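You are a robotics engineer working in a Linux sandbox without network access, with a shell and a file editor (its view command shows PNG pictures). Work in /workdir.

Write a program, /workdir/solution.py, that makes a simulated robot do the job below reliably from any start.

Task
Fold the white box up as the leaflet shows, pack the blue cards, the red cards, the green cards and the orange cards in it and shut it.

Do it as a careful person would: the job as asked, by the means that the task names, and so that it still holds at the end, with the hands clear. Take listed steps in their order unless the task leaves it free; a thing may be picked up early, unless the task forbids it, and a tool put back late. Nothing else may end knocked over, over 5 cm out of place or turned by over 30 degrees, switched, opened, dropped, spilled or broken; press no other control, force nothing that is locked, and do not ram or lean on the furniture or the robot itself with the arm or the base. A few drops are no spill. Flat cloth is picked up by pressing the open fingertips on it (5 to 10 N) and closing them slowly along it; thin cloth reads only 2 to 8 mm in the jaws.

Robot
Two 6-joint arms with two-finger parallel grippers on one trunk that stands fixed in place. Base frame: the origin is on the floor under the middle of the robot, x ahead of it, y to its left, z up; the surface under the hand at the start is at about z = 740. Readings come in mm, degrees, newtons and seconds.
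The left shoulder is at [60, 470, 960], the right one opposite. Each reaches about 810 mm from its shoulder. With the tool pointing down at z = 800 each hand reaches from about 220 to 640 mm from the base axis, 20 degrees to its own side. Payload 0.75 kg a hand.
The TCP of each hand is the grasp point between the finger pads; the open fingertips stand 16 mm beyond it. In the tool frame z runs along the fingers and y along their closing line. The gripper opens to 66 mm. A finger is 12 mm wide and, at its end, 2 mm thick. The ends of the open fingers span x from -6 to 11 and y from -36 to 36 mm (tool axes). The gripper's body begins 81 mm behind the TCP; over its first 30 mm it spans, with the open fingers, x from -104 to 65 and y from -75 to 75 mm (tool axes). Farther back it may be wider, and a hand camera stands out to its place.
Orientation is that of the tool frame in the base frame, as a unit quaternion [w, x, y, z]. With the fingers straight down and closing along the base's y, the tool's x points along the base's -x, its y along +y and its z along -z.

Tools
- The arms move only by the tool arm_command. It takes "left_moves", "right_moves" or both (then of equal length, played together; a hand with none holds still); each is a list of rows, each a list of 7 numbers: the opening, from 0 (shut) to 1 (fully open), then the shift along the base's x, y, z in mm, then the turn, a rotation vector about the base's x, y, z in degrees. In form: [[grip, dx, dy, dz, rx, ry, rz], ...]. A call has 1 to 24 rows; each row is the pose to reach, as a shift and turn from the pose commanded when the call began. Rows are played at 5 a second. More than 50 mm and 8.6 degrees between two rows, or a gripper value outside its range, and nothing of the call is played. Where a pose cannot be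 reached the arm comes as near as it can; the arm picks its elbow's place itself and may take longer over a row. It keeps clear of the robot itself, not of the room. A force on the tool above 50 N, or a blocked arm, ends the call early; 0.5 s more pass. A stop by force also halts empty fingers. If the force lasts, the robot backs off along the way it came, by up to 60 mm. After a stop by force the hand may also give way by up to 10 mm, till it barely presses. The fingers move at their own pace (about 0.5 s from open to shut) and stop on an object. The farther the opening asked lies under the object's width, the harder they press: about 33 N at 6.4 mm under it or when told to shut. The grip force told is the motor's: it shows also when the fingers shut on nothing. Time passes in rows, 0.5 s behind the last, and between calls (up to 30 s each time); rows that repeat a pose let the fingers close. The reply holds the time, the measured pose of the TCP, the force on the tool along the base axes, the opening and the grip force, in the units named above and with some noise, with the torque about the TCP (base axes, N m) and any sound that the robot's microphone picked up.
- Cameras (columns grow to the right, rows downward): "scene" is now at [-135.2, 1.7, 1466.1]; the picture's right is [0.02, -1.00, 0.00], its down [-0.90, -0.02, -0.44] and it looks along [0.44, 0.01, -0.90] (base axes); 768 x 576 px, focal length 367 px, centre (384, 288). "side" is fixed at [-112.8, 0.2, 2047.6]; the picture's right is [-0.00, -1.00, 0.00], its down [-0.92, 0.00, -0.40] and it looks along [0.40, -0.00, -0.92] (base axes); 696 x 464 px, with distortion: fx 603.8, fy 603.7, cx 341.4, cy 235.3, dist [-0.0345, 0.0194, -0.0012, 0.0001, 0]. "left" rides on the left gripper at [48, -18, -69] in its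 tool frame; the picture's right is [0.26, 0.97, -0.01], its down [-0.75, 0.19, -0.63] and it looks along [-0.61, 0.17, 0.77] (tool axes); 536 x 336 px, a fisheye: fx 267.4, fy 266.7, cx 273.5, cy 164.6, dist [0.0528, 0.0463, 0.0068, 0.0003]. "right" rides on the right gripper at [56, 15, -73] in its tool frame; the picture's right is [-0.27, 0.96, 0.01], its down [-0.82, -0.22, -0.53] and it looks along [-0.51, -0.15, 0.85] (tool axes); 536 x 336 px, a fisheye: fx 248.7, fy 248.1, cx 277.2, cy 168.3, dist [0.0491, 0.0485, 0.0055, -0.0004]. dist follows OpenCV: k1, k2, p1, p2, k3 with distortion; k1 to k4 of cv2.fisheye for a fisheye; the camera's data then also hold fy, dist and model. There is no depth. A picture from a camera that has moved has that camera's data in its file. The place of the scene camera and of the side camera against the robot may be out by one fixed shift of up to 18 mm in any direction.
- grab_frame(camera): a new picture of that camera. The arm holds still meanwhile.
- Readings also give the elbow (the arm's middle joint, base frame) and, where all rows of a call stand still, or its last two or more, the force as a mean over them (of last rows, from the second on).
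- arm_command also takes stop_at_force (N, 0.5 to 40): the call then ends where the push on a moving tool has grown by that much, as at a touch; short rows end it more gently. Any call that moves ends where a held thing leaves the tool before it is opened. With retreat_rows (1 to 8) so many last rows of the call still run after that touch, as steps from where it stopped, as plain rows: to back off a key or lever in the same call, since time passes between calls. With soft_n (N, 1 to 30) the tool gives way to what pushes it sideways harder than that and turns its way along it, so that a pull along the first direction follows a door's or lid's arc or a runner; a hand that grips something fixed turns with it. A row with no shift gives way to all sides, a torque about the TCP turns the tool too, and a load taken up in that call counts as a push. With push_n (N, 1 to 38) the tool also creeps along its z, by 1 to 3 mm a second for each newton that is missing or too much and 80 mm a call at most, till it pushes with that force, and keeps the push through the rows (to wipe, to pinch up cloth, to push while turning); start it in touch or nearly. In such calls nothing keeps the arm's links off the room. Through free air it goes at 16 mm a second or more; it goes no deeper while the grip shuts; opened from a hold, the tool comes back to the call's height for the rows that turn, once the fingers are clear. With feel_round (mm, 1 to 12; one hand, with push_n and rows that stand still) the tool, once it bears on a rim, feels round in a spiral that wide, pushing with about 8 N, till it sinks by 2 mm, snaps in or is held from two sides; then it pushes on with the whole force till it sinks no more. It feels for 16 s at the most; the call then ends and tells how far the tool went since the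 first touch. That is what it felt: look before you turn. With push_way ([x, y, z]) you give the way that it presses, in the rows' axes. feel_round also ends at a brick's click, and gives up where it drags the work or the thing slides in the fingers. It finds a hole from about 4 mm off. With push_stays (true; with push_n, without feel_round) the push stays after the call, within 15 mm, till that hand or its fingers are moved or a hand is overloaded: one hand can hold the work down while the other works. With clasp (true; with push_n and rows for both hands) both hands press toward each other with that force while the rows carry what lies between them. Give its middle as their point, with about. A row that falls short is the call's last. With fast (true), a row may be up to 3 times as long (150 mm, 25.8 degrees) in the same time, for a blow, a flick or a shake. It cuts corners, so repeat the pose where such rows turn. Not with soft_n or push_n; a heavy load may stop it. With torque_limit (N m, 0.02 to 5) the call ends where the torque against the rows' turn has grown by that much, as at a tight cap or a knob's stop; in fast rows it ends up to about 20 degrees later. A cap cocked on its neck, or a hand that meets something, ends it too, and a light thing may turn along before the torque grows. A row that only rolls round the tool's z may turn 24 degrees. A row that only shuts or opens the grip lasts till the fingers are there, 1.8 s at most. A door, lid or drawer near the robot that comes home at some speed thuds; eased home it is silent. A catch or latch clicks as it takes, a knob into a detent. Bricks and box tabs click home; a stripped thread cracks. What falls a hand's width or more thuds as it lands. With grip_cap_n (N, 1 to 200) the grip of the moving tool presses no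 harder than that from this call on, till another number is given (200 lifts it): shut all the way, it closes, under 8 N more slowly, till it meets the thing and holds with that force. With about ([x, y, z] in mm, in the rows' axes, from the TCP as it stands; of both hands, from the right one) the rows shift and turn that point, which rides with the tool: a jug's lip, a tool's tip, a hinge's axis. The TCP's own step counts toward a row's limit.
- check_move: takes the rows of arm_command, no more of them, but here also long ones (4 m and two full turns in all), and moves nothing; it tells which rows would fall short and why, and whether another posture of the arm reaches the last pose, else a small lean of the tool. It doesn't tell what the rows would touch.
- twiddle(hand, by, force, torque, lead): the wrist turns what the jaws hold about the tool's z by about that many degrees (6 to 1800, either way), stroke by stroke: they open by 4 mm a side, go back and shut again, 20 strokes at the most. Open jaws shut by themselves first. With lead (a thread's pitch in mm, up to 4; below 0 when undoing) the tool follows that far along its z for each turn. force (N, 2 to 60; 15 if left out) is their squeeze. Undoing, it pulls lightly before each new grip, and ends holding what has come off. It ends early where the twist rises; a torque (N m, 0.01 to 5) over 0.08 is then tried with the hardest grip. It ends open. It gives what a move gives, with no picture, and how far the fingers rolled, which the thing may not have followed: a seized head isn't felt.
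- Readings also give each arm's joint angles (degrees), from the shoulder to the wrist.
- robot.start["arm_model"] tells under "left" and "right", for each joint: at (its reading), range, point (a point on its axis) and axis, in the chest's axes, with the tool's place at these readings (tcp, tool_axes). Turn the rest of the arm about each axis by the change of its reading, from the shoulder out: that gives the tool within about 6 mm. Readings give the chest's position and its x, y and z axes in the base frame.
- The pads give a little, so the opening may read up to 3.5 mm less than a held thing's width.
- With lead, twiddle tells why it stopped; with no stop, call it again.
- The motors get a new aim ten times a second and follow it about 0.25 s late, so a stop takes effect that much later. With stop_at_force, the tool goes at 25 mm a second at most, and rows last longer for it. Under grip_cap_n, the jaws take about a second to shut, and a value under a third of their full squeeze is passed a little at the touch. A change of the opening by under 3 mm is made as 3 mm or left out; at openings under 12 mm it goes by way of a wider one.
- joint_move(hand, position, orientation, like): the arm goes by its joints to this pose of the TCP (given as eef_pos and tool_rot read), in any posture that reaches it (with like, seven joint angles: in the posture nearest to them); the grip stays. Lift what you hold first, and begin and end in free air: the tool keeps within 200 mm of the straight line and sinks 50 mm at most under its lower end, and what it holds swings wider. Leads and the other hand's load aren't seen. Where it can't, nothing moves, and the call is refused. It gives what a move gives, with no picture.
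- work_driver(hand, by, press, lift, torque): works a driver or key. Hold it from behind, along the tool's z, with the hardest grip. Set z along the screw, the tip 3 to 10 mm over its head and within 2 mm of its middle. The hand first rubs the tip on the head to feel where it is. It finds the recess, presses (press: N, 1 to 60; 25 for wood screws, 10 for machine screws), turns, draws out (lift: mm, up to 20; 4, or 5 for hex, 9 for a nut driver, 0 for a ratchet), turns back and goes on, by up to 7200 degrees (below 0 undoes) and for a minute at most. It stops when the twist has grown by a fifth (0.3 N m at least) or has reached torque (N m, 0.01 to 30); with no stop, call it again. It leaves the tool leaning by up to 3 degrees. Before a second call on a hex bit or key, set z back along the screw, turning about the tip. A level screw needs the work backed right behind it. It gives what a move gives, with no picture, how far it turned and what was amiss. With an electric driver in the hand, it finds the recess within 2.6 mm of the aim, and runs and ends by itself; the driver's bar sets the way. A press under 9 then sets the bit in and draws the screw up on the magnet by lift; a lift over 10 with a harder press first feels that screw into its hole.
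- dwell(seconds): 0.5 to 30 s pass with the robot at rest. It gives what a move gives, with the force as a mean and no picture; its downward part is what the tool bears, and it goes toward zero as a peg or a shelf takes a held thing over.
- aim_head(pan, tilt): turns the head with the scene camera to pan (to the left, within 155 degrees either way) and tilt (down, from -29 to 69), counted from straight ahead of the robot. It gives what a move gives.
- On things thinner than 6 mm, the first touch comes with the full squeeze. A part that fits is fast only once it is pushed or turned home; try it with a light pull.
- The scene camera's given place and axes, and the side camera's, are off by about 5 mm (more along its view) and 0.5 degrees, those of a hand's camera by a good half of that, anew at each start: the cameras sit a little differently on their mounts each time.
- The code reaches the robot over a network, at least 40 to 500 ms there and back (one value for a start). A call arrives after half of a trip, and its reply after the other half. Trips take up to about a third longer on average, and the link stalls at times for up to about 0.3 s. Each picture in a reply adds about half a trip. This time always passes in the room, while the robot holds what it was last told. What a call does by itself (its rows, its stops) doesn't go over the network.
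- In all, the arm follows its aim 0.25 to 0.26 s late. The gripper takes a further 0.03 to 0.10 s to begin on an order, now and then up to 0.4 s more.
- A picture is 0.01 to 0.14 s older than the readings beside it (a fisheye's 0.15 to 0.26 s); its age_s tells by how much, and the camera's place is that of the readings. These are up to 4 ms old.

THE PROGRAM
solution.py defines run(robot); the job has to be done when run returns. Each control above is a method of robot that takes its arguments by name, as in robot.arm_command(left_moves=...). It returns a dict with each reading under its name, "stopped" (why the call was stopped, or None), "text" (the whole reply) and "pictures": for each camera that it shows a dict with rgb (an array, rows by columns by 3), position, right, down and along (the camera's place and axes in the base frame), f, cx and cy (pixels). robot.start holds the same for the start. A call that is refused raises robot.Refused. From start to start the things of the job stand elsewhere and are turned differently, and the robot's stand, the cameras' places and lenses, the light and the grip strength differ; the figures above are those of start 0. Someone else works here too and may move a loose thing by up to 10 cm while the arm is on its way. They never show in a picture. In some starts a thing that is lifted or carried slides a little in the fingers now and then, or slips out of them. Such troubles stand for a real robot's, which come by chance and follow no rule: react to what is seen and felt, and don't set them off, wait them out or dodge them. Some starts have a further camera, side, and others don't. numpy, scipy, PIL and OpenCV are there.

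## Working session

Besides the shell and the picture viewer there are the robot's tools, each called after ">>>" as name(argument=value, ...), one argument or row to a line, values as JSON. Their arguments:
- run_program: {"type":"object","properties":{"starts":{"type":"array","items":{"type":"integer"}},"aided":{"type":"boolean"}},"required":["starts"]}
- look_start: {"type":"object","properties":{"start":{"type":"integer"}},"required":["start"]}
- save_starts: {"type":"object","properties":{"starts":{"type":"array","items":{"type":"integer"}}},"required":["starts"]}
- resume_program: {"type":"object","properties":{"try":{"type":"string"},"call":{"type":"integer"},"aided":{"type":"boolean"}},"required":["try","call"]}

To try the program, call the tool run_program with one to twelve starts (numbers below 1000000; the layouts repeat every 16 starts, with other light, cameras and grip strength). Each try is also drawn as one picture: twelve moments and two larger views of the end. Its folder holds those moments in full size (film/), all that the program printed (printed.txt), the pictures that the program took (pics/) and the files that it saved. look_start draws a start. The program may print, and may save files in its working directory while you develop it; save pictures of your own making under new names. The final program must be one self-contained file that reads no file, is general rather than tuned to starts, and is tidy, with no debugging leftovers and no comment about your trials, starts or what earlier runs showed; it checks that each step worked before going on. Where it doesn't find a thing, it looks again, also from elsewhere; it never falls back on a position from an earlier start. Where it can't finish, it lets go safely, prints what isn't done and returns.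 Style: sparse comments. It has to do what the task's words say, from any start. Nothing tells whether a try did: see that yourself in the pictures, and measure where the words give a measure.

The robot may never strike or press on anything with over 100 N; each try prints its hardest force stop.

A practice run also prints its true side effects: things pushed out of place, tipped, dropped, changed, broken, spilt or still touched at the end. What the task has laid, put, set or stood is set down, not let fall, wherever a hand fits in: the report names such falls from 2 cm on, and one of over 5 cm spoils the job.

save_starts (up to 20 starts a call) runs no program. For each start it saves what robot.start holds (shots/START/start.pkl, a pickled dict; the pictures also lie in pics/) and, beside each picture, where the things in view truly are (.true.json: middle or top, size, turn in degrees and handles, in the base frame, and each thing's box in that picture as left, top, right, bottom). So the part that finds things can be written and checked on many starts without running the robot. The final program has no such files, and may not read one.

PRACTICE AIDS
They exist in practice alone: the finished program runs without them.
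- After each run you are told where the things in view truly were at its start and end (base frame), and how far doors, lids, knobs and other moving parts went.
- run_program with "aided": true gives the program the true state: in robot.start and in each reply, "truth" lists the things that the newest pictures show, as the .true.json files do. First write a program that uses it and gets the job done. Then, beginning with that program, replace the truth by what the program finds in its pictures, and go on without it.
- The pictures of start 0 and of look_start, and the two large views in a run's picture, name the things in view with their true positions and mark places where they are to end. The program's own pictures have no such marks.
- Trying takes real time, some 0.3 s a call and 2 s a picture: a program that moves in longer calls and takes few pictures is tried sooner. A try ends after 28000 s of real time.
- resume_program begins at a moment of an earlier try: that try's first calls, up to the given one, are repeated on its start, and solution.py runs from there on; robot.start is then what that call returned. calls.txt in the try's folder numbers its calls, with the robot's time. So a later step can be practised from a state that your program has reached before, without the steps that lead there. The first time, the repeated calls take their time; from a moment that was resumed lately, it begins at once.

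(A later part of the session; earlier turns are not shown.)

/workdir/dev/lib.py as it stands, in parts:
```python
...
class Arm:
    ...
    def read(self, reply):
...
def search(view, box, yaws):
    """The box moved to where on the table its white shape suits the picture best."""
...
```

>>> resume_program(
  try="runs/091_start101",
  call=490,
  aided=true,
)

```text
start 101: the program ran to its end; ended at 1321 s after 203 calls; force stops 0; side effects: cardpack red was dropped, not set down; red cards was let fall 6 cm into its place; orange cards was let fall 5 cm into its place; picture: runs/092_start101/film.png
truly, at the start (base frame, mm): white box middle [432.0, -111.0, 732.0], turned 2.0 degrees; blue cards middle [328.0, 316.0, 739.0], turned -85.0 degrees; white box inside top [432.0, -109.0, 733.0], turned 2.0 degrees; red cards middle [560.0, -346.0, 739.0], turned -24.0 degrees; green cards middle [459.0, 366.0, 739.0], turned 69.0 degrees; orange cards middle [374.0, -366.0, 739.0], turned 114.0 degrees; white box front wall middle [436.0, -217.0, 732.0], turned to -0.0 degrees (shut 90.0, open 0.0); white box left front ear middle [305.0, -224.0, 732.0], turned to -0.0 degrees (shut 90.0, open 0.0); white box wall top middle [437.0, -245.0, 732.0], turned to -0.0 degrees (shut 90.0, open 0.0); white box left side middle [301.0, -116.0, 732.0], turned to 0.0 degrees (shut 90.0, open 0.0); white box inner wall middle [438.0, -272.0, 732.0], turned to -0.0 degrees (shut 90.0, open 0.0); white box back wall middle [428.0, -5.0, 732.0], turned to -0.0 degrees (shut 90.0, open 0.0); white box left back ear middle [297.0, -11.0, 732.0], turned to 0.0 degrees (shut 90.0, open 0.0); white box right front ear middle [567.0, -213.0, 732.0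], turned to -0.0 degrees (shut 90.0, open 0.0); white box right side middle [563.0, -106.0, 732.0], turned to 0.0 degrees (shut 90.0, open 0.0); white box left lid wing middle [303.0, 94.0, 732.0], turned to 0.0 degrees (shut 90.0, open 0.0)
truly, at the end (base frame, mm): white box middle [408.0, -28.0, 732.0], turned 0.0 degrees; blue cards middle [367.0, -21.0, 742.0], turned 90.0 degrees; white box inside top [408.0, -27.0, 733.0], turned 0.0 degrees; red cards middle [446.0, -30.0, 742.0], turned 88.0 degrees; green cards middle [444.0, -22.0, 759.0], turned 92.0 degrees; orange cards middle [368.0, -25.0, 759.0], turned -89.0 degrees; white box lid flap middle [408.0, 265.0, 750.0], turned to 61.5 degrees (shut 90.0, open 0.0); white box left lid wing middle [305.0, 182.0, 751.0], turned to 86.9 degrees (shut 90.0, open 0.0); white box lid middle [408.0, 179.0, 732.0], turned to -0.0 degrees (shut 90.0, open 0.0); white box left front ear middle [331.0, -107.0, 756.0], turned to 89.6 degrees (shut 90.0, open 0.0); white box wall top middle [408.0, -107.0, 781.0], turned to 87.1 degrees (shut 90.0, open 0.0); white box front wall middle [408.0, -110.0, 757.0], turned to 89.4 degrees (shut 90.0, open 0.0); white box inner wall middle [408.0, -103.0, 757.0], turned to 92.0 degrees (shut 90.0, open 0.0); white box right lid wing middle [510.0, 182.0, 751.0], turned to 90.5 degrees (shut 90.0, open 0.0); white box left back ear middle [329.0, 54.0, 756.0], turned to 82.1 degrees (shut 90.0, open 0.0); white box back wall middle [408.0, 78.0, 732.0], turned to 0.0 degrees (shut 90.0, open 0.0)
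truly, parts that move: white box front wall turns from 90 (shut) to 0 (open) degrees: -0 at the start, -0 to 91.5 on the way, 89.4 at the end; white box left front ear turns from 90 (shut) to 0 (open) degrees: -0 at the start, -2 to 172 on the way, 89.6 at the end; white box wall top turns from 90 (shut) to 0 (open) degrees: -0 at the start, -0 to 157.2 on the way, 87.1 at the end; white box left side turns from 90 (shut) to 0 (open) degrees: 0 at the start, 0 to 135.4 on the way, 90.5 at the end; white box inner wall turns from 90 (shut) to 0 (open) degrees: -0 at the start, -0 to 111 on the way, 92 at the end; white box back wall turns from 90 (shut) to 0 (open) degrees: -0 at the start, -1.6 to 10.3 on the way, 0 at the end; white box left back ear turns from 90 (shut) to 0 (open) degrees: 0 at the start, -10.7 to 172 on the way, 82.1 at the end; white box right front ear turns from 90 (shut) to 0 (open) degrees: -0 at the start, -2.2 to 172 on the way, 89.6 at the end
packing the blue cards: test drop
packing the red cards: test drop
packing the green cards: test drop
packing the green cards: a finger landed on the green cards
packing the orange cards: test drop
```

```bash
cd /workdir && cut -c1-170 runs/092_start101/log.txt | grep -v " packs \| colour "
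```

```text
506 look [82, 82, 52] err 0.8 -0.1 y-0.2 inner-36 nbe+9| (404 -29 732 0 0) front=89 inner=92 Lbe=82 Lfe=90 Lwing=90 Lside=91 flap=62 Rbe=90 Rfe=90 Rwing=90 Rside=89 top=8
508 grasp blue 0.0 89.7 20
510 inspect 277 b(-1 -3 0 0) s1.7
513 down (-82 378 4) d(-2 2 -1) F(-5 1 6) g65.8 | 
518 DROPPED blue (-53 208 11) 53.0 0 | Lwing=87
518 TROUBLE packing the blue cards test drop | 
522 AGAIN packing the blue cards
524 grasp blue 50.0 89.7 20
526 inspect 296 b(0 -1 -1 1) s1.9
530 down (-52 204 7) d(1 -1 2) F(-5 4 6) g65.1 | 
537 set (-39 4 7) d(1 1 0) F(-4 6 6) g54.5 | 
541 lies b(1 -1 0 1) s0.0
541 == CKPT blue t=1097 | (406 -28 732 0 0) 
543 grasp red 0.0 90.0 -15
545 inspect 197 r(-1 1 -1 0) s1.3
548 down (147 -336 2) d(-2 -1 -1) F(-4 -1 4) g65.7 | 
553 DROPPED red (45 -13 10) 85.0 0 | 
553 TROUBLE packing the red cards test drop | 
557 AGAIN packing the red cards
559 grasp red -95.0 -90.0 25
561 inspect 252 r(0 2 0 1) s1.7
565 down (45 -8 5) d(1 0 1) F(-7 -6 5) g65.8 | 
572 set (39 8 6) d(-1 -1 -1) F(-5 -5 4) g54.5 | 
576 lies r(1 3 -1 1) s0.0
576 == CKPT red t=1153 | 
578 grasp green 70.0 90.0 25
580 inspect 278 g(0 -3 0 -1) s1.9
586 down (55 389 5) d(3 0 0) F(-3 0 2) g65.5 | 
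591 DROPPED green (32 89 28) 83.0 52 | 
591 TROUBLE packing the green cards test drop | 
595 AGAIN packing the green cards
597 grasp green 90.0 90.0 30
599 inspect 135 g(6 -3 0 -3) s0.9
605 down (44 62 42) d(6 -21 38) F(-11 3 35) g64.3 | Rbe=129 Rside=92
610 down (40 75 24) d(5 -8 19) F(-8 3 28) g65.9 | Rbe=111
615 down (45 75 24) d(5 -7 19) F(-10 11 27) g65.9 | 
620 down (37 76 25) d(5 -7 20) F(-6 8 19) g65.9 | Rbe=107
625 down (50 76 25) d(6 -6 20) F(-7 7 20) g65.9 | (408 -28 732 0 0) Rbe=115
625 TROUBLE packing the green cards a finger landed on the green cards | 
629 AGAIN packing the green cards
637 fallen green 71 1.8
637 seen g(2 1 -3 0) s1.8
637 grasp green 65.0 89.6 25
639 inspect 285 g(3 -2 0 0) s1.9
642 down (35 108 7) d(0 1 0) F(-7 5 4) g65.2 | Rbe=95
646 set (41 2 30) d(1 -1 5) F(-5 6 9) g54.5 | Rbe=91
650 lies g(3 -1 -3 1) s0.0
650 == CKPT green t=1259 | 
652 grasp orange 0.0 -90.4 10
654 inspect 204 o(-1 1 -1 -1) s1.3
657 down (-49 -335 1) d(-2 -1 -1) F(-1 0 3) g65.5 | 
662 DROPPED orange (-38 -16 27) -84.0 0 | 
662 TROUBLE packing the orange cards test drop | 
666 AGAIN packing the orange cards
674 fallen orange 95 2.1
674 seen o(-2 0 -1 0) s2.1
674 grasp orange -85.0 -90.4 10
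676 inspect 269 o(0 3 -1 -1) s1.9
682 down (-38 -9 27) d(1 3 3) F(-1 -1 2) g65.9 | 
689 set (-41 9 26) d(0 2 2) F(0 -1 6) g54.5 | 
693 lies o(0 3 -1 1) s0.0
693 == CKPT orange t=1321 | 
```

```bash
cd /workdir; sed -n '5,200p' runs/091_start105/log.txt | awk '$1<=118' | cut -c1-150; echo; awk '$1>=283 && $1<=312' runs/091_start105/log.txt | cut -c1-130
```

```text
34 table [  6. 248.] [424.  -64.8 741.3] err 0.0 0.0 y-0.6 | 
34 == CKPT finding t=57 | 
36 packs b(-2 3 -3 0) s2.4 o(-3 3 2 0) s2.1 g(-1 -3 -1 0) s1.7 r(-3 -3 1 0) s1.7
36 grasp red 90.0 0.0 0
38 inspect 193 r(1 -7 0 -2) s1.3
42 down (11 391 9) d(1 0 1) F(1 -1 2) g66.0 | 
46 set (10 420 9) d(-1 -1 1) F(-3 -1 6) g54.5 | 
49 grasp green 50.0 0.0 0
51 inspect 265 g(1 -2 0 -1) s1.6
55 down (-100 365 8) d(2 0 1) F(0 -1 3) g65.5 | 
62 set (-110 401 8) d(-2 1 1) F(-3 2 9) g54.5 | 
77 look [88, 95, 94] err 0.1 -0.4 y-0.5 | (419 -71 745 -13 0) 
89 look [85, 95, 94] err -0.4 -0.7 y0.1 | (421 -73 745 -14 0) 
101 look [85, 96, 94] err -0.0 0.1 y-0.1 | (421 -78 745 -13 0) 
113 look [89, 95, 94] err 0.6 -0.6 y-0.0 | (419 -77 745 -9 0) 
113 TROUBLE laying the box ready the box did not slide | 
115 AGAIN laying the box ready
117 packs b(-2 3 2 0) s2.4 o(-3 3 2 0) s2.1 g(-1 -3 0 0) s1.8 r(-2 -3 0 0) s1.5

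284 down (49 -271 5) d(0 -1 1) F(1 0 3) g64.0 | 
291 set (50 -291 5) d(2 0 1) F(-2 0 8) g54.5 | 
294 grasp orange 70.0 0.0 5
296 inspect 80 o(-13 126 -72 3) s0.8
296 TROUBLE raising the front wall the orange cards were moved | 
305 look [92, 86, 79] err 1.1 -0.2 y0.0 | 
305 AGAIN raising the front wall
307 packs b(-1 2 0 0) s2.4 o(-2 2 3 0) s2.0 g(-1 -3 0 0) s1.8 r(-2 -3 0 0) s1.6
```

```bash
cd /workdir && python3 - <<'E'
import re,glob
from collections import Counter
C=Counter()
for f in sorted(glob.glob('runs/06[479]*/log.txt')+glob.glob('runs/0[7-9]*/log.txt')):
    s=open(f).read()
    if 'CKPT finding' not in s or 'CKPT laying' not in s: continue
    first=re.search(r'survey.*\| (\(.*?\))',s)
    p=s[s.index('CKPT finding'):s.index('CKPT laying')]
    L=re.findall(r'look.*\| (\(.*?\))?',p); C[len(L)]+=1
    if len(L)>1: print(f[5:-8],first and first[1],*L)
print(C)
E
awk '$1>=115 && $1<=150' runs/091_start105/log.txt | cut -c1-130
```

```text
067_start19 (355 -21 732 6 0) (392 -38 732 2 0) (415 -76 732 -1 0)
067_start23 (490 -18 747 -3 0) (480 -35 747 -2 0) (426 -74 747 0 0)
067_start25 (420 -64 745 -14 0) (419 -77 745 -12 0) (414 -73 745 1 0)
067_start27 (444 -25 751 -9 0) (441 -27 751 -9 0) (415 -72 751 0 0)
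067_start32 (396 -119 742 -13 0) (405 -104 742 -7 0) (418 -81 742 0 0)
069_start35 (355 -21 732 6 0) (369 -22 732 6 0) (413 -77 732 -1 0)
071_start43 (444 -25 751 -9 0) (439 -36 751 -10 0) (428 -53 751 -5 0) (418 -75 751 -1 0)
071_start48 (396 -119 742 -13 0) (397 -134 742 -13 0) (418 -83 742 0 0)
084_start67 (355 -21 732 6 0) (368 -13 732 6 0) (417 -76 732 -1 0)
084_start75 (444 -25 751 -9 0) (440 -41 751 -8 0) (415 -74 751 -1 0)
086_start208 (396 -119 742 -13 0) (389 -144 742 -12 0) (420 -81 742 1 0)
086_start89 (420 -64 745 -14 0) (413 -78 745 -15 0) (414 -74 745 1 0)
090_start94 (425 -101 748 -5 0) (426 -131 748 -4 0) (419 -74 748 0 0)
090_start99 (355 -21 732 6 0) (374 -26 732 4 0) (414 -77 732 -1 0)
091_start105 (420 -64 745 -14 0) (419 -71 745 -13 0) (421 -73 745 -14 0) (421 -78 745 -13 0) (419 -77 745 -9 0) (416 -79 745 1 0)
091_start96 (396 -119 742 -13 0) (408 -107 742 -5 0) (420 -80 742 0 0)
Counter({1: 86, 2: 14, 3: 1, 5: 1})
115 AGAIN laying the box ready
117 packs b(-2 3 2 0) s2.4 o(-3 3 2 0) s2.1 g(-1 -3 0 0) s1.8 r(-2 -3 0 0) s1.5
129 look [87, 96, 94] err 0.3 -0.2 y-0.3 | (416 -79 745 1 0) 
129 == CKPT laying t=250 | 
135 handle (154 -51 1) d(-2 -1 4) F(12 0 0) g59.4 | 
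137 tipped (104 -53 157) d(-1 -3 -3) F(15 3 3) g59.5 | (396 -80 806 1 35) back=10 front=4 Lside=35 Rside=7
144 levered near side err -0.6 0.3 y-0.7 | (416 -80 745 1 0) back=0 front=1 Lwing=2 Lside=7 Rside=-0
150 folded (-67 -39 35) d(1 -1 5) F(-6 6 8) g24.1 | Lbe=-2 Lfe=-2 Lside=136
```

```bash
cd /workdir && TRIES=5 ./build all && timeout 200 ./dry | tail -3; timeout 300 ./smoke | tail -2; ./build && cp -r src src_093 && cp solution.py final_093.py && awk 'length>100' solution.py | wc -l; grep -nE "DBG|SHOW|CKPT|KEEP|TRUTH|PERR|ERR\(|open\(|truth" solution.py; python3 -m pyflakes solution.py 2>&1 | head; wc -l solution.py; grep -n "#" solution.py; head -30 solution.py
```

```text
261 ['r'] farwing fold_flap:25>withdraw:3 {'hands': 9}
DONE
dry ok: 380 moves, 1026 s
578 DONE

0
python3.13: No module named pyflakes
1852 solution.py
38:# ---------------------------------------------------------------- geometry
136:# -------------------------------------------------------------------- arms
262:# ----------------------------------------------------------------- the box
369:# ------------------------------------------------------------------ seeing
641:# ------------------------------------------------------------ the card packs
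804:# --------------------------------------------------------------- the robot
893:# --------------------------------------------------------- the work bench
1154:    # ------------------------------------------------------------- packs
1344:# ----------------------------------------------------------------- the job
1347:    # panel: (width, angle to fold to, least angle at rest, place along the crease,
1348:    #         stance of the folding hand, point and stance of the holding hand)
1356:    # panel: (the panel by which the box is tipped over its crease, the place on that one,
1357:    #         the stance of the hand there, the share of the tilt that this hand follows)
1365:    # ear: (stance of the folding hand, point and stance of the holding hand)
1419:    # --------------------------------------------- sides, wings and lid flap
1509:    # ------------------------------------------------------------------ ears
1533:    # ------------------------------------------------------------ front wall
1701:    # --------------------------------------------------------------- packing
1722:    # ------------------------------------------------------------------- lid
"""Fold the white mailer box, pack the four card packs in it and shut it.

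Lengths are in mm, angles in degrees, forces in N.  The box frame has u away
from the robot, v toward the lid and z up from the table; it is mirrored where
the lid lies to the right, so that one set of moves serves both ways round.
"""
import re
from itertools import product

import cv2
import numpy as np
from scipy.optimize import least_squares, linear_sum_assignment
from scipy.spatial.transform import Rotation

HANDS = ('left', 'right')
UP = np.array([0.0, 0.0, 1.0])
TABLE_Z = 740.0
OPEN = 66.0
TIP = np.array([3.2, 0.0, 16.0])
WRIST = np.array([0.0, 0.0, -200.0])
inv = np.linalg.inv
norm = np.linalg.norm


class Trouble(Exception):
    """An attempt that went wrong."""


class Unfinished(Exception):
    """A step that could not be done."""
```

>>> run_program(
  starts=[220,221,222,223,224,225,226,227,228,229,230,231],
)

```text
start 220: the program ran to its end; ended at 1236 s after 555 calls; force stops 0; side effects: none; picture: runs/093_start220/film.png
truly, at the start (base frame, mm): white box middle [401.0, -1.0, 742.0], turned 7.0 degrees; blue cards middle [533.0, 395.0, 749.0], turned 81.0 degrees; white box inside top [401.0, 0.0, 743.0], turned 7.0 degrees; red cards middle [432.0, -282.0, 749.0], turned 125.0 degrees; green cards middle [311.0, 410.0, 749.0], turned -127.0 degrees; orange cards middle [641.0, -221.0, 749.0], turned -64.0 degrees; white box lid middle [374.0, 204.0, 742.0], turned to 0.0 degrees (shut 90.0, open 0.0); white box left front ear middle [285.0, -125.0, 742.0], turned to -0.0 degrees (shut 90.0, open 0.0); white box front wall middle [415.0, -107.0, 742.0], turned to -0.0 degrees (shut 90.0, open 0.0); white box back wall middle [387.0, 104.0, 742.0], turned to -0.0 degrees (shut 90.0, open 0.0); white box wall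 top middle [418.0, -135.0, 742.0], turned to -0.0 degrees (shut 90.0, open 0.0); white box left side middle [271.0, -18.0, 742.0], turned to 0.0 degrees (shut 90.0, open 0.0); white box inner wall middle [422.0, -162.0, 742.0], turned to -0.0 degrees (shut 90.0, open 0.0); white box lid flap middle [362.0, 300.0, 742.0], turned to 0.0 degrees (shut 90.0, open 0.0); white box left lid wing middle [254.0, 192.0, 742.0], turned to 0.0 degrees (shut 90.0, open 0.0); white box right lid wing middle [494.0, 223.0, 742.0], turned to 0.0 degrees (shut 90.0, open 0.0)
truly, at the end (base frame, mm): white box middle [401.0, -26.0, 742.0], turned 0.0 degrees; blue cards middle [359.0, -14.0, 752.0], turned 88.0 degrees; white box inside top [401.0, -24.0, 743.0], turned 0.0 degrees; red cards middle [439.0, -22.0, 752.0], turned -90.0 degrees; green cards middle [441.0, -17.0, 769.0], turned -90.0 degrees; orange cards middle [358.0, -23.0, 769.0], turned 89.0 degrees; white box left front ear middle [323.0, -104.0, 766.0], turned to 89.6 degrees (shut 90.0, open 0.0); white box wall top middle [401.0, -105.0, 791.0], turned to 85.0 degrees (shut 90.0, open 0.0); white box front wall middle [401.0, -108.0, 766.0], turned to 89.4 degrees (shut 90.0, open 0.0); white box inner wall middle [401.0, -101.0, 767.0], turned to 94.1 degrees (shut 90.0, open 0.0); white box lid flap middle [401.0, -96.0, 769.0], turned to 86.6 degrees (shut 90.0, open 0.0); white box left back ear middle [323.0, 53.0, 766.0], turned to 89.7 degrees (shut 90.0, open 0.0); white box back wall middle [402.0, 57.0, 766.0], turned to 87.5 degrees (shut 90.0, open 0.0); white box left side middle [295.0, -25.0, 766.0], turned to 89.3 degrees (shut 90.0, open 0.0); white box left lid wing middle [299.0, -21.0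, 771.0], turned to 89.7 degrees (shut 90.0, open 0.0)
truly, parts that move: white box lid turns from 90 (shut) to 0 (open) degrees: 0 at the start, -3.7 to 93.1 on the way, 93.1 at the end; white box left front ear turns from 90 (shut) to 0 (open) degrees: -0 at the start, -3.1 to 172 on the way, 89.6 at the end; white box front wall turns from 90 (shut) to 0 (open) degrees: -0 at the start, -0 to 91.5 on the way, 89.4 at the end; white box back wall turns from 90 (shut) to 0 (open) degrees: -0 at the start, -0.4 to 90.5 on the way, 87.5 at the end; white box wall top turns from 90 (shut) to 0 (open) degrees: -0 at the start, -0 to 155.6 on the way, 85 at the end; white box left side turns from 90 (shut) to 0 (open) degrees: 0 at the start, 0 to 136.2 on the way, 89.3 at the end; white box inner wall turns from 90 (shut) to 0 (open) degrees: -0 at the start, -0 to 109 on the way, 94.1 at the end; white box lid flap turns from 90 (shut) to 0 (open) degrees: 0 at the start, 0 to 123.5 on the way, 86.6 at the end

start 221: the program ran to its end; ended at 1173 s after 533 calls; force stops 0; side effects: none; picture: runs/093_start221/film.png
truly, at the start (base frame, mm): white box middle [459.0, -86.0, 737.0], turned -2.0 degrees; blue cards middle [580.0, 426.0, 745.0], turned 0.0 degrees; white box inside top [459.0, -84.0, 739.0], turned -2.0 degrees; red cards middle [684.0, -368.0, 745.0], turned -60.0 degrees; green cards middle [380.0, -359.0, 745.0], turned -142.0 degrees; orange cards middle [468.0, 308.0, 745.0], turned 147.0 degrees; white box left lid wing middle [345.0, 128.0, 737.0], turned to 0.0 degrees (shut 90.0, open 0.0); white box left back ear middle [331.0, 24.0, 737.0], turned to 0.0 degrees (shut 90.0, open 0.0); white box lid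 middle [465.0, 122.0, 737.0], turned to 0.0 degrees (shut 90.0, open 0.0); white box back wall middle [462.0, 21.0, 737.0], turned to -0.0 degrees (shut 90.0, open 0.0); white box lid flap middle [468.0, 218.0, 737.0], turned to 0.0 degrees (shut 90.0, open 0.0); white box left side middle [328.0, -82.0, 737.0], turned to 0.0 degrees (shut 90.0, open 0.0); white box left front ear middle [325.0, -189.0, 737.0], turned to -0.0 degrees (shut 90.0, open 0.0); white box right lid wing middle [586.0, 121.0, 737.0], turned to 0.0 degrees (shut 90.0, open 0.0); white box front wall middle [456.0, -192.0, 737.0], turned to -0.0 degrees (shut 90.0, open 0.0); white box right back ear middle [593.0, 16.0, 737.0], turned to 0.0 degrees (shut 90.0, open 0.0)
truly, at the end (base frame, mm): white box middle [410.0, -28.0, 737.0], turned -1.0 degrees; blue cards middle [371.0, -22.0, 748.0], turned -91.0 degrees; white box inside top [410.0, -26.0, 739.0], turned -1.0 degrees; red cards middle [454.0, -21.0, 748.0], turned 88.0 degrees; green cards middle [453.0, -26.0, 766.0], turned 89.0 degrees; orange cards middle [367.0, -19.0, 766.0], turned -90.0 degrees; white box left front ear middle [331.0, -105.0, 762.0], turned to 89.6 degrees (shut 90.0, open 0.0); white box wall top middle [409.0, -106.0, 786.0], turned to 86.4 degrees (shut 90.0, open 0.0); white box front wall middle [409.0, -110.0, 762.0], turned to 89.4 degrees (shut 90.0, open 0.0); white box inner wall middle [409.0, -102.0, 762.0], turned to 92.8 degrees (shut 90.0, open 0.0); white box lid flap middle [409.0, -98.0, 762.0], turned to 85.9 degrees (shut 90.0, open 0.0); white box left back ear middle [331.0, 51.0, 762.0], turned to 89.4 degrees (shut 90.0, open 0.0); white box right front ear middle [486.0,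 -107.0, 762.0], turned to 89.6 degrees (shut 90.0, open 0.0); white box back wall middle [410.0, 55.0, 762.0], turned to 87.5 degrees (shut 90.0, open 0.0); white box left side middle [303.0, -27.0, 762.0], turned to 89.7 degrees (shut 90.0, open 0.0); white box left lid wing middle [308.0, -22.0, 765.0], turned to 91.3 degrees (shut 90.0, open 0.0)
truly, parts that move: white box left lid wing turns from 90 (shut) to 0 (open) degrees: 0 at the start, 0 to 172 on the way, 91.3 at the end; white box left back ear turns from 90 (shut) to 0 (open) degrees: 0 at the start, -12.8 to 172 on the way, 89.4 at the end; white box lid turns from 90 (shut) to 0 (open) degrees: 0 at the start, -1 to 93.8 on the way, 93.8 at the end; white box back wall turns from 90 (shut) to 0 (open) degrees: -0 at the start, -1.4 to 90.6 on the way, 87.5 at the end; white box lid flap turns from 90 (shut) to 0 (open) degrees: 0 at the start, 0 to 121.8 on the way, 85.9 at the end; white box left side turns from 90 (shut) to 0 (open) degrees: 0 at the start, -0.2 to 135.5 on the way, 89.7 at the end; white box left front ear turns from 90 (shut) to 0 (open) degrees: -0 at the start, -1.7 to 172 on the way, 89.6 at the end; white box right lid wing turns from 90 (shut) to 0 (open) degrees: 0 at the start, 0 to 172 on the way, 90.7 at the end

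start 222: the program ran to its end; ended at 1339 s after 546 calls; force stops 0; side effects: none; picture: runs/093_start222/film.png
truly, at the start (base frame, mm): white box middle [425.0, -101.0, 748.0], turned -5.0 degrees; blue cards middle [399.0, 328.0, 757.0], turned 85.0 degrees; white box inside top [425.0, -100.0, 750.0], turned -5.0 degrees; red cards middle [622.0, 289.0, 757.0], turned -141.0 degrees; green cards middle [274.0, -397.0, 757.0], turned -91.0 degrees; orange cards middle [496.0, -389.0, 757.0], turned 33.0 degrees; white box inner wall middle [410.0, -262.0, 748.0], turned to -0.0 degrees (shut 90.0, open 0.0); white box wall top middle [413.0, -235.0, 748.0], turned to -0.0 degrees (shut 90.0, open 0.0); white box front wall middle [415.0, -207.0, 748.0], turned to -0.0 degrees (shut 90.0, open 0.0); white box left front ear middle [285.0, -196.0, 748.0], turned to -0.0 degrees (shut 90.0, open 0.0); white box right front ear middle [546.0, -221.0, 748.0], turned to -0.0 degrees (shut 90.0, open 0.0); white box left lid wing middle [325.0, 119.0, 748.0], turned to 0.0 degrees (shut 90.0, open 0.0); white box left side middle [295.0, -89.0, 748.0], turned to 0.0 degrees (shut 90.0, open 0.0); white box left back ear middle [305.0, 16.0, 748.0], turned to 0.0 degrees (shut 90.0, open 0.0); white box right side middle [556.0, -114.0, 748.0], turned to 0.0 degrees (shut 90.0, open 0.0); white box lid middle [445.0, 105.0, 748.0], turned to 0.0 degrees (shut 90.0, open 0.0)
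truly, at the end (base frame, mm): white box middle [401.0, -29.0, 748.0], turned -1.0 degrees; blue cards middle [361.0, -22.0, 760.0], turned 89.0 degrees; white box inside top [402.0, -27.0, 750.0], turned -1.0 degrees; red cards middle [441.0, -16.0, 760.0], turned 89.0 degrees; green cards middle [442.0, -21.0, 779.0], turned 89.0 degrees; orange cards middle [361.0, -21.0, 779.0], turned -92.0 degrees; white box left front ear middle [323.0, -106.0, 773.0], turned to 89.6 degrees (shut 90.0, open 0.0); white box wall top middle [400.0, -108.0, 798.0], turned to 84.3 degrees (shut 90.0, open 0.0); white box front wall middle [400.0, -111.0, 773.0], turned to 89.4 degrees (shut 90.0, open 0.0); white box inner wall middle [400.0, -104.0, 774.0], turned to 94.8 degrees (shut 90.0, open 0.0); white box lid flap middle [400.0, -99.0, 774.0], turned to 86.1 degrees (shut 90.0, open 0.0); white box left back ear middle [324.0, 51.0, 773.0], turned to 89.5 degrees (shut 90.0, open 0.0); white box right front ear middle [478.0, -109.0, 773.0], turned to 89.6 degrees (shut 90.0, open 0.0); white box left side middle [295.0, -27.0, 773.0], turned to 89.4 degrees (shut 90.0, open 0.0); white box left lid wing middle [300.0, -23.0, 777.0], turned to 90.6 degrees (shut 90.0, open 0.0); white box back wall middle [403.0, 54.0, 773.0], turned to 87.5 degrees (shut 90.0, open 0.0)
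truly, parts that move: white box inner wall turns from 90 (shut) to 0 (open) degrees: -0 at the start, -0 to 117.9 on the way, 94.8 at the end; white box wall top turns from 90 (shut) to 0 (open) degrees: -0 at the start, -0 to 158 on the way, 84.3 at the end; white box front wall turns from 90 (shut) to 0 (open) degrees: -0 at the start, -0 to 91.6 on the way, 89.4 at the end; white box left front ear turns from 90 (shut) to 0 (open) degrees: -0 at the start, -1.4 to 172 on the way, 89.6 at the end; white box right front ear turns from 90 (shut) to 0 (open) degrees: -0 at the start, -1.9 to 172 on the way, 89.6 at the end; white box left lid wing turns from 90 (shut) to 0 (open) degrees: 0 at the start, 0 to 172 on the way, 90.6 at the end; white box left side turns from 90 (shut) to 0 (open) degrees: 0 at the start, 0 to 135 on the way, 89.4 at the end; white box left back ear turns from 90 (shut) to 0 (open) degrees: 0 at the start, -11.2 to 172 on the way, 89.5 at the end

start 223: the program ran to its end; ended at 1187 s after 567 calls; force stops 0; side effects: none; picture: runs/093_start223/film.png
truly, at the start (base frame, mm): white box middle [443.0, -23.0, 744.0], turned 11.0 degrees; blue cards middle [389.0, 352.0, 752.0], turned 121.0 degrees; white box inside top [442.0, -21.0, 746.0], turned 11.0 degrees; red cards middle [663.0, -284.0, 752.0], turned -17.0 degrees; green cards middle [408.0, -383.0, 752.0], turned -88.0 degrees; orange cards middle [526.0, 308.0, 752.0], turned 3.0 degrees; white box left front ear middle [334.0, -153.0, 744.0], turned to -0.0 degrees (shut 90.0, open 0.0); white box lid middle [404.0, 181.0, 744.0], turned to 0.0 degrees (shut 90.0, open 0.0); white box left side middle [314.0, -48.0, 744.0], turned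 to 0.0 degrees (shut 90.0, open 0.0); white box lid flap middle [386.0, 275.0, 744.0], turned to 0.0 degrees (shut 90.0, open 0.0); white box left lid wing middle [285.0, 161.0, 744.0], turned to 0.0 degrees (shut 90.0, open 0.0); white box front wall middle [462.0, -128.0, 744.0], turned to -0.0 degrees (shut 90.0, open 0.0); white box wall top middle [468.0, -155.0, 744.0], turned to -0.0 degrees (shut 90.0, open 0.0); white box back wall middle [423.0, 81.0, 744.0], turned to -0.0 degrees (shut 90.0, open 0.0); white box inner wall middle [473.0, -182.0, 744.0], turned to -0.0 degrees (shut 90.0, open 0.0); white box left back ear middle [294.0, 56.0, 744.0], turned to 0.0 degrees (shut 90.0, open 0.0)
truly, at the end (base frame, mm): white box middle [401.0, -27.0, 744.0], turned 1.0 degrees; white box inside top [401.0, -25.0, 746.0], turned 1.0 degrees; red cards middle [440.0, -20.0, 755.0], turned 91.0 degrees; green cards middle [440.0, -22.0, 772.0], turned -89.0 degrees; orange cards middle [358.0, -16.0, 772.0], turned -89.0 degrees; white box left front ear middle [325.0, -107.0, 769.0], turned to 89.6 degrees (shut 90.0, open 0.0); white box wall top middle [403.0, -105.0, 794.0], turned to 84.1 degrees (shut 90.0, open 0.0); white box front wall middle [403.0, -108.0, 769.0], turned to 89.4 degrees (shut 90.0, open 0.0); white box inner wall middle [403.0, -101.0, 770.0], turned to 95.0 degrees (shut 90.0, open 0.0); white box lid flap middle [403.0, -97.0, 771.0], turned to 86.2 degrees (shut 90.0, open 0.0); white box left back ear middle [320.0, 50.0, 769.0], turned to 89.7 degrees (shut 90.0, open 0.0); white box right front ear middle [480.0, -103.0, 769.0], turned to 89.6 degrees (shut 90.0, open 0.0); white box left side middle [294.0, -29.0, 769.0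], turned to 89.4 degrees (shut 90.0, open 0.0); white box left lid wing middle [299.0, -25.0, 773.0], turned to 88.9 degrees (shut 90.0, open 0.0); white box back wall middle [399.0, 56.0, 769.0], turned to 87.5 degrees (shut 90.0, open 0.0); white box lid middle [401.0, -20.0, 792.0], turned to 93.5 degrees (shut 90.0, open 0.0)
truly, parts that move: white box left front ear turns from 90 (shut) to 0 (open) degrees: -0 at the start, -2.9 to 172 on the way, 89.6 at the end; white box lid turns from 90 (shut) to 0 (open) degrees: 0 at the start, -3.9 to 93.5 on the way, 93.5 at the end; white box left side turns from 90 (shut) to 0 (open) degrees: 0 at the start, 0 to 136.1 on the way, 89.4 at the end; white box lid flap turns from 90 (shut) to 0 (open) degrees: 0 at the start, 0 to 124.5 on the way, 86.2 at the end; white box left lid wing turns from 90 (shut) to 0 (open) degrees: 0 at the start, 0 to 172 on the way, 88.9 at the end; white box front wall turns from 90 (shut) to 0 (open) degrees: -0 at the start, -0 to 91.5 on the way, 89.4 at the end; white box wall top turns from 90 (shut) to 0 (open) degrees: -0 at the start, -0 to 157.2 on the way, 84.1 at the end; white box back wall turns from 90 (shut) to 0 (open) degrees: -0 at the start, -1.5 to 90.6 on the way, 87.5 at the end

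start 224: the program ran to its end; ended at 1186 s after 569 calls; force stops 1, the hardest at 61 N; side effects: none; picture: runs/093_start224/film.png
truly, at the start (base frame, mm): white box middle [396.0, -119.0, 742.0], turned -13.0 degrees; blue cards middle [296.0, -354.0, 750.0], turned 15.0 degrees; white box inside top [396.0, -117.0, 743.0], turned -13.0 degrees; red cards middle [373.0, 264.0, 750.0], turned -36.0 degrees; green cards middle [515.0, -391.0, 750.0], turned -160.0 degrees; orange cards middle [445.0, 348.0, 750.0], turned 169.0 degrees; white box left lid wing middle [327.0, 114.0, 742.0], turned to 0.0 degrees (shut 90.0, open 0.0); white box left back ear middle [293.0, 14.0, 742.0], turned to 0.0 degrees (shut 90.0, open 0.0); white box lid middle [444.0, 83.0, 742.0], turned to 0.0 degrees (shut 90.0, open 0.0); white box back wall middle [420.0, -16.0, 742.0], turned to -0.0 degrees (shut 90.0, open 0.0); white box left side middle [268.0, -89.0, 742.0], turned to 0.0 degrees (shut 90.0, open 0.0); white box lid flap middle [466.0, 177.0, 742.0], turned to 0.0 degrees (shut 90.0, open 0.0); white box right lid wing middle [562.0, 58.0, 742.0], turned to 0.0 degrees (shut 90.0, open 0.0); white box right back ear middle [548.0, -46.0, 742.0], turned to 0.0 degrees (shut 90.0, open 0.0); white box front wall middle [371.0, -222.0, 742.0], turned to -0.0 degrees (shut 90.0, open 0.0); white box wall top middle [365.0, -250.0, 742.0], turned to -0.0 degrees (shut 90.0, open 0.0)
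truly, at the end (base frame, mm): white box middle [404.0, -33.0, 742.0], turned -1.0 degrees; blue cards middle [363.0, -25.0, 753.0], turned -91.0 degrees; white box inside top [404.0, -32.0, 743.0], turned -1.0 degrees; red cards middle [443.0, -24.0, 753.0], turned 89.0 degrees; green cards middle [445.0, -29.0, 772.0], turned 88.0 degrees; orange cards middle [364.0, -23.0, 772.0], turned -91.0 degrees; white box left front ear middle [326.0, -110.0, 766.0], turned to 89.6 degrees (shut 90.0, open 0.0); white box wall top middle [403.0, -112.0, 791.0], turned to 86.0 degrees (shut 90.0, open 0.0); white box front wall middle [403.0, -115.0, 767.0], turned to 89.4 degrees (shut 90.0, open 0.0); white box inner wall middle [403.0, -108.0, 767.0], turned to 93.1 degrees (shut 90.0, open 0.0); white box lid flap middle [403.0, -103.0, 767.0], turned to 86.0 degrees (shut 90.0, open 0.0); white box left back ear middle [327.0, 47.0, 766.0], turned to 89.4 degrees (shut 90.0, open 0.0); white box right front ear middle [480.0, -113.0, 767.0], turned to 89.6 degrees (shut 90.0, open 0.0); white box left side middle [298.0, -31.0, 767.0], turned to 89.9 degrees (shut 90.0, open 0.0); white box left lid wing middle [302.0, -27.0, 770.0], turned to 89.5 degrees (shut 90.0, open 0.0); white box back wall middle [406.0, 49.0, 767.0], turned to 87.5 degrees (shut 90.0, open 0.0)
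truly, parts that move: white box left lid wing turns from 90 (shut) to 0 (open) degrees: 0 at the start, 0 to 172 on the way, 89.5 at the end; white box left back ear turns from 90 (shut) to 0 (open) degrees: 0 at the start, -10.7 to 172 on the way, 89.4 at the end; white box lid turns from 90 (shut) to 0 (open) degrees: 0 at the start, -4.9 to 93.7 on the way, 93.7 at the end; white box back wall turns from 90 (shut) to 0 (open) degrees: -0 at the start, -0.7 to 90.5 on the way, 87.5 at the end; white box left side turns from 90 (shut) to 0 (open) degrees: 0 at the start, 0 to 135.4 on the way, 89.9 at the end; white box lid flap turns from 90 (shut) to 0 (open) degrees: 0 at the start, 0 to 122.4 on the way, 86 at the end; white box right lid wing turns from 90 (shut) to 0 (open) degrees: 0 at the start, 0 to 172 on the way, 90.3 at the end; white box right back ear turns from 90 (shut) to 0 (open) degrees: 0 at the start, -9.1 to 172 on the way, 89.5 at the end
packing the blue cards: stopped in row 5 (right hand): the force on the tool passed its limit at 61 N (the readings are from after the stop); the commanded pose is now the measured one

start 225: the program ran to its end; ended at 1057 s after 526 calls; force stops 0; side effects: none; picture: runs/093_start225/film.png
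truly, at the start (base frame, mm): white box middle [463.0, -114.0, 746.0], turned 6.0 degrees; blue cards middle [418.0, 276.0, 753.0], turned -55.0 degrees; white box inside top [463.0, -112.0, 748.0], turned 6.0 degrees; red cards middle [442.0, -388.0, 753.0], turned 84.0 degrees; green cards middle [610.0, 339.0, 753.0], turned -167.0 degrees; orange cards middle [533.0, -365.0, 753.0], turned -89.0 degrees; white box lid flap middle [431.0, 189.0, 746.0], turned to 0.0 degrees (shut 90.0, open 0.0); white box lid middle [441.0, 93.0, 746.0], turned to 0.0 degrees (shut 90.0, open 0.0); white box left lid wing middle [320.0, 83.0, 746.0], turned to 0.0 degrees (shut 90.0, open 0.0); white box back wall middle [452.0, -8.0, 746.0], turned to -0.0 degrees (shut 90.0, open 0.0); white box left front ear middle [344.0, -234.0, 746.0], turned to -0.0 degrees (shut 90.0, open 0.0); white box right lid wing middle [561.0, 109.0, 746.0], turned to 0.0 degrees (shut 90.0, open 0.0); white box left back ear middle [322.0, -22.0, 746.0], turned to 0.0 degrees (shut 90.0, open 0.0); white box left side middle [333.0, -128.0, 746.0], turned to 0.0 degrees (shut 90.0, open 0.0); white box front wall middle [474.0, -219.0, 746.0], turned to -0.0 degrees (shut 90.0, open 0.0); white box wall top middle [477.0, -247.0, 746.0], turned to -0.0 degrees (shut 90.0, open 0.0)
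truly, at the end (base frame, mm): white box middle [405.0, -26.0, 746.0], turned 1.0 degrees; blue cards middle [364.0, -16.0, 756.0], turned 91.0 degrees; white box inside top [405.0, -24.0, 748.0], turned 1.0 degrees; red cards middle [445.0, -22.0, 756.0], turned -89.0 degrees; green cards middle [444.0, -19.0, 773.0], turned 92.0 degrees; orange cards middle [364.0, -19.0, 773.0], turned 90.0 degrees; white box left front ear middle [328.0, -105.0, 771.0], turned to 89.6 degrees (shut 90.0, open 0.0); white box wall top middle [406.0, -104.0, 795.0], turned to 86.1 degrees (shut 90.0, open 0.0); white box front wall middle [406.0, -108.0, 771.0], turned to 89.4 degrees (shut 90.0, open 0.0); white box inner wall middle [406.0, -100.0, 772.0], turned to 93.0 degrees (shut 90.0, open 0.0); white box lid flap middle [405.0, -96.0, 772.0], turned to 86.3 degrees (shut 90.0, open 0.0); white box left back ear middle [325.0, 52.0, 771.0], turned to 89.9 degrees (shut 90.0, open 0.0); white box right front ear middle [483.0, -103.0, 771.0], turned to 89.6 degrees (shut 90.0, open 0.0); white box left side middle [298.0, -27.0, 771.0], turned to 89.4 degrees (shut 90.0, open 0.0); white box left lid wing middle [303.0, -23.0, 775.0], turned to 89.4 degrees (shut 90.0, open 0.0); white box back wall middle [404.0, 57.0, 771.0], turned to 87.7 degrees (shut 90.0, open 0.0)
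truly, parts that move: white box lid flap turns from 90 (shut) to 0 (open) degrees: 0 at the start, 0 to 126.1 on the way, 86.3 at the end; white box lid turns from 90 (shut) to 0 (open) degrees: 0 at the start, -3.6 to 93.4 on the way, 93.4 at the end; white box left lid wing turns from 90 (shut) to 0 (open) degrees: 0 at the start, -1.4 to 172 on the way, 89.4 at the end; white box back wall turns from 90 (shut) to 0 (open) degrees: -0 at the start, -1.3 to 90.6 on the way, 87.7 at the end; white box left front ear turns from 90 (shut) to 0 (open) degrees: -0 at the start, -3.3 to 172 on the way, 89.6 at the end; white box right lid wing turns from 90 (shut) to 0 (open) degrees: 0 at the start, 0 to 172 on the way, 89.9 at the end; white box left back ear turns from 90 (shut) to 0 (open) degrees: 0 at the start, -17 to 172 on the way, 89.9 at the end; white box left side turns from 90 (shut) to 0 (open) degrees: 0 at the start, 0 to 136.4 on the way, 89.4 at the end

start 226: the program ran to its end; ended at 1137 s after 518 calls; force stops 0; side effects: none; picture: runs/093_start226/film.png
truly, at the start (base frame, mm): white box middle [397.0, -72.0, 749.0], turned 14.0 degrees; blue cards middle [385.0, -375.0, 757.0], turned 126.0 degrees; white box inside top [397.0, -70.0, 750.0], turned 14.0 degrees; red cards middle [650.0, -229.0, 757.0], turned 118.0 degrees; green cards middle [271.0, 359.0, 757.0], turned -46.0 degrees; orange cards middle [431.0, 387.0, 757.0], turned -110.0 degrees; white box lid middle [346.0, 129.0, 749.0], turned to 0.0 degrees (shut 90.0, open 0.0); white box back wall middle [371.0, 31.0, 749.0], turned to -0.0 degrees (shut 90.0, open 0.0); white box left lid wing middle [228.0, 102.0, 749.0], turned to 0.0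 degrees (shut 90.0, open 0.0); white box lid flap middle [322.0, 222.0, 749.0], turned to 0.0 degrees (shut 90.0, open 0.0); white box left side middle [270.0, -104.0, 749.0], turned to 0.0 degrees (shut 90.0, open 0.0); white box left front ear middle [296.0, -208.0, 749.0], turned to -0.0 degrees (shut 90.0, open 0.0); white box right lid wing middle [462.0, 162.0, 749.0], turned to 0.0 degrees (shut 90.0, open 0.0); white box left back ear middle [244.0, -2.0, 749.0], turned to 0.0 degrees (shut 90.0, open 0.0); white box front wall middle [423.0, -175.0, 749.0], turned to -0.0 degrees (shut 90.0, open 0.0); white box wall top middle [430.0, -202.0, 749.0], turned to -0.0 degrees (shut 90.0, open 0.0)
truly, at the end (base frame, mm): white box middle [405.0, -28.0, 749.0], turned 0.0 degrees; blue cards middle [363.0, -20.0, 760.0], turned -92.0 degrees; white box inside top [405.0, -26.0, 750.0], turned 0.0 degrees; red cards middle [443.0, -22.0, 760.0], turned -91.0 degrees; green cards middle [442.0, -18.0, 778.0], turned 91.0 degrees; orange cards middle [364.0, -19.0, 778.0], turned -90.0 degrees; white box left front ear middle [328.0, -107.0, 774.0], turned to 89.6 degrees (shut 90.0, open 0.0); white box wall top middle [405.0, -106.0, 798.0], turned to 86.9 degrees (shut 90.0, open 0.0); white box front wall middle [405.0, -110.0, 774.0], turned to 89.4 degrees (shut 90.0, open 0.0); white box inner wall middle [405.0, -103.0, 774.0], turned to 92.3 degrees (shut 90.0, open 0.0); white box lid flap middle [405.0, -98.0, 774.0], turned to 85.8 degrees (shut 90.0, open 0.0); white box left back ear middle [325.0, 50.0, 774.0], turned to 89.4 degrees (shut 90.0, open 0.0); white box right front ear middle [482.0, -106.0, 774.0], turned to 89.6 degrees (shut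 90.0, open 0.0); white box left side middle [298.0, -28.0, 774.0], turned to 89.7 degrees (shut 90.0, open 0.0); white box left lid wing middle [303.0, -24.0, 777.0], turned to 90.5 degrees (shut 90.0, open 0.0); white box back wall middle [404.0, 55.0, 774.0], turned to 87.5 degrees (shut 90.0, open 0.0)
truly, parts that move: white box lid turns from 90 (shut) to 0 (open) degrees: 0 at the start, -0.8 to 93.9 on the way, 93.9 at the end; white box back wall turns from 90 (shut) to 0 (open) degrees: -0 at the start, -0.4 to 90.6 on the way, 87.5 at the end; white box left lid wing turns from 90 (shut) to 0 (open) degrees: 0 at the start, 0 to 172 on the way, 90.5 at the end; white box lid flap turns from 90 (shut) to 0 (open) degrees: 0 at the start, 0 to 125.2 on the way, 85.8 at the end; white box left side turns from 90 (shut) to 0 (open) degrees: 0 at the start, 0 to 135.5 on the way, 89.7 at the end; white box left front ear turns from 90 (shut) to 0 (open) degrees: -0 at the start, -1.8 to 172 on the way, 89.6 at the end; white box right lid wing turns from 90 (shut) to 0 (open) degrees: 0 at the start, 0 to 172 on the way, 90.7 at the end; white box left back ear turns from 90 (shut) to 0 (open) degrees: 0 at the start, -21.6 to 172 on the way, 89.4 at the end

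start 227: the program ran to its end; ended at 1197 s after 596 calls; force stops 0; side effects: none; picture: runs/093_start227/film.png
truly, at the start (base frame, mm): white box middle [355.0, -21.0, 732.0], turned 6.0 degrees; blue cards middle [334.0, -354.0, 740.0], turned 179.0 degrees; white box inside top [355.0, -20.0, 733.0], turned 6.0 degrees; red cards middle [536.0, -380.0, 740.0], turned -41.0 degrees; green cards middle [339.0, 376.0, 740.0], turned -173.0 degrees; orange cards middle [569.0, 236.0, 740.0], turned -164.0 degrees; white box back wall middle [344.0, 84.0, 732.0], turned to -0.0 degrees (shut 90.0, open 0.0); white box lid middle [332.0, 185.0, 732.0], turned to 0.0 degrees (shut 90.0, open 0.0); white box left back ear middle [213.0, 69.0, 732.0], turned to 0.0 degrees (shut 90.0, open 0.0); white box left lid wing middle [212.0, 174.0, 732.0], turned to 0.0 degrees (shut 90.0, open 0.0); white box right back ear middle [474.0, 98.0, 732.0], turned to 0.0 degrees (shut 90.0, open 0.0); white box right lid wing middle [452.0, 201.0, 732.0], turned to 0.0 degrees (shut 90.0, open 0.0); white box lid flap middle [322.0, 281.0, 732.0], turned to 0.0 degrees (shut 90.0, open 0.0); white box left side middle [225.0, -36.0, 732.0], turned to 0.0 degrees (shut 90.0, open 0.0); white box front wall middle [367.0, -127.0, 732.0], turned to -0.0 degrees (shut 90.0, open 0.0); white box wall top middle [370.0, -155.0, 732.0], turned to -0.0 degrees (shut 90.0, open 0.0)
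truly, at the end (base frame, mm): white box middle [398.0, -30.0, 732.0], turned -1.0 degrees; blue cards middle [353.0, -22.0, 743.0], turned 88.0 degrees; white box inside top [399.0, -28.0, 733.0], turned -1.0 degrees; red cards middle [436.0, -18.0, 743.0], turned 88.0 degrees; green cards middle [438.0, -26.0, 761.0], turned -91.0 degrees; orange cards middle [354.0, -19.0, 761.0], turned 88.0 degrees; white box left front ear middle [319.0, -106.0, 757.0], turned to 89.6 degrees (shut 90.0, open 0.0); white box wall top middle [397.0, -108.0, 781.0], turned to 86.7 degrees (shut 90.0, open 0.0); white box front wall middle [397.0, -111.0, 756.0], turned to 89.4 degrees (shut 90.0, open 0.0); white box inner wall middle [397.0, -104.0, 757.0], turned to 92.5 degrees (shut 90.0, open 0.0); white box lid flap middle [397.0, -100.0, 760.0], turned to 86.8 degrees (shut 90.0, open 0.0); white box left back ear middle [321.0, 51.0, 757.0], turned to 89.6 degrees (shut 90.0, open 0.0); white box right front ear middle [474.0, -110.0, 757.0], turned to 89.6 degrees (shut 90.0, open 0.0); white box left side middle [292.0, -27.0, 756.0], turned to 89.3 degrees (shut 90.0, open 0.0); white box back wall middle [400.0, 53.0, 756.0], turned to 87.5 degrees (shut 90.0, open 0.0); white box left lid wing middle [296.0, -23.0, 761.0], turned to 89.4 degrees (shut 90.0, open 0.0)
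truly, parts that move: white box back wall turns from 90 (shut) to 0 (open) degrees: -0 at the start, -0.5 to 90.6 on the way, 87.5 at the end; white box lid turns from 90 (shut) to 0 (open) degrees: 0 at the start, -4.1 to 92.9 on the way, 92.9 at the end; white box left back ear turns from 90 (shut) to 0 (open) degrees: 0 at the start, -13.2 to 172 on the way, 89.6 at the end; white box left lid wing turns from 90 (shut) to 0 (open) degrees: 0 at the start, 0 to 172 on the way, 89.4 at the end; white box right back ear turns from 90 (shut) to 0 (open) degrees: 0 at the start, -9.8 to 172 on the way, 89.6 at the end; white box right lid wing turns from 90 (shut) to 0 (open) degrees: 0 at the start, 0 to 172 on the way, 89.7 at the end; white box lid flap turns from 90 (shut) to 0 (open) degrees: 0 at the start, 0 to 124.8 on the way, 86.8 at the end; white box left side turns from 90 (shut) to 0 (open) degrees: 0 at the start, 0 to 135.9 on the way, 89.3 at the end

start 228: the program ran to its end; ended at 1124 s after 554 calls; force stops 0; side effects: none; picture: runs/093_start228/film.png
truly, at the start (base frame, mm): white box middle [426.0, 64.0, 740.0], turned 176.0 degrees; blue cards middle [304.0, -374.0, 748.0], turned 161.0 degrees; white box inside top [426.0, 63.0, 742.0], turned 176.0 degrees; red cards middle [570.0, 404.0, 748.0], turned -108.0 degrees; green cards middle [307.0, 354.0, 748.0], turned -109.0 degrees; orange cards middle [437.0, -316.0, 748.0], turned -20.0 degrees; white box right lid wing middle [291.0, -137.0, 740.0], turned to 0.0 degrees (shut 90.0, open 0.0); white box right back ear middle [288.0, -32.0, 740.0], turned to 0.0 degrees (shut 90.0, open 0.0); white box lid middle [412.0, -142.0, 740.0], turned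 to 0.0 degrees (shut 90.0, open 0.0); white box back wall middle [419.0, -42.0, 740.0], turned to -0.0 degrees (shut 90.0, open 0.0); white box lid flap middle [405.0, -239.0, 740.0], turned to 0.0 degrees (shut 90.0, open 0.0); white box right front ear middle [303.0, 181.0, 740.0], turned to -0.0 degrees (shut 90.0, open 0.0); white box right side middle [295.0, 73.0, 740.0], turned to 0.0 degrees (shut 90.0, open 0.0); white box wall top middle [435.0, 198.0, 740.0], turned to -0.0 degrees (shut 90.0, open 0.0); white box front wall middle [434.0, 170.0, 740.0], turned to -0.0 degrees (shut 90.0, open 0.0); white box inner wall middle [437.0, 225.0, 740.0], turned to -0.0 degrees (shut 90.0, open 0.0)
truly, at the end (base frame, mm): white box middle [394.0, 28.0, 740.0], turned 179.0 degrees; blue cards middle [355.0, 17.0, 751.0], turned 89.0 degrees; white box inside top [394.0, 26.0, 742.0], turned 179.0 degrees; red cards middle [436.0, 27.0, 751.0], turned -91.0 degrees; green cards middle [433.0, 23.0, 768.0], turned 89.0 degrees; orange cards middle [351.0, 19.0, 768.0], turned -90.0 degrees; white box right front ear middle [319.0, 108.0, 765.0], turned to 89.6 degrees (shut 90.0, open 0.0); white box wall top middle [396.0, 107.0, 790.0], turned to 86.6 degrees (shut 90.0, open 0.0); white box front wall middle [396.0, 110.0, 765.0], turned to 89.4 degrees (shut 90.0, open 0.0); white box inner wall middle [396.0, 103.0, 766.0], turned to 92.6 degrees (shut 90.0, open 0.0); white box lid flap middle [396.0, 98.0, 766.0], turned to 86.0 degrees (shut 90.0, open 0.0); white box right back ear middle [313.0, -48.0, 765.0], turned to 89.4 degrees (shut 90.0, open 0.0); white box left front ear middle [474.0, 105.0, 765.0], turned to 89.6 degrees (shut 90.0,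 open 0.0); white box right side middle [288.0, 31.0, 765.0], turned to 89.6 degrees (shut 90.0, open 0.0); white box back wall middle [392.0, -55.0, 765.0], turned to 87.5 degrees (shut 90.0, open 0.0); white box right lid wing middle [292.0, 26.0, 769.0], turned to 89.7 degrees (shut 90.0, open 0.0)
truly, parts that move: white box right lid wing turns from 90 (shut) to 0 (open) degrees: 0 at the start, 0 to 172 on the way, 89.7 at the end; white box right back ear turns from 90 (shut) to 0 (open) degrees: 0 at the start, -13.3 to 172 on the way, 89.4 at the end; white box lid turns from 90 (shut) to 0 (open) degrees: 0 at the start, -2.7 to 93.7 on the way, 93.7 at the end; white box back wall turns from 90 (shut) to 0 (open) degrees: -0 at the start, -8 to 90.5 on the way, 87.5 at the end; white box lid flap turns from 90 (shut) to 0 (open) degrees: 0 at the start, 0 to 123.3 on the way, 86 at the end; white box right front ear turns from 90 (shut) to 0 (open) degrees: -0 at the start, -1.4 to 172 on the way, 89.6 at the end; white box right side turns from 90 (shut) to 0 (open) degrees: 0 at the start, 0 to 134.6 on the way, 89.6 at the end; white box wall top turns from 90 (shut) to 0 (open) degrees: -0 at the start, -0 to 149.3 on the way, 86.6 at the end
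packing the red cards: the red cards are not between the fingers

start 229: the program ran to its end; ended at 1357 s after 591 calls; force stops 0; side effects: none; picture: runs/093_start229/film.png
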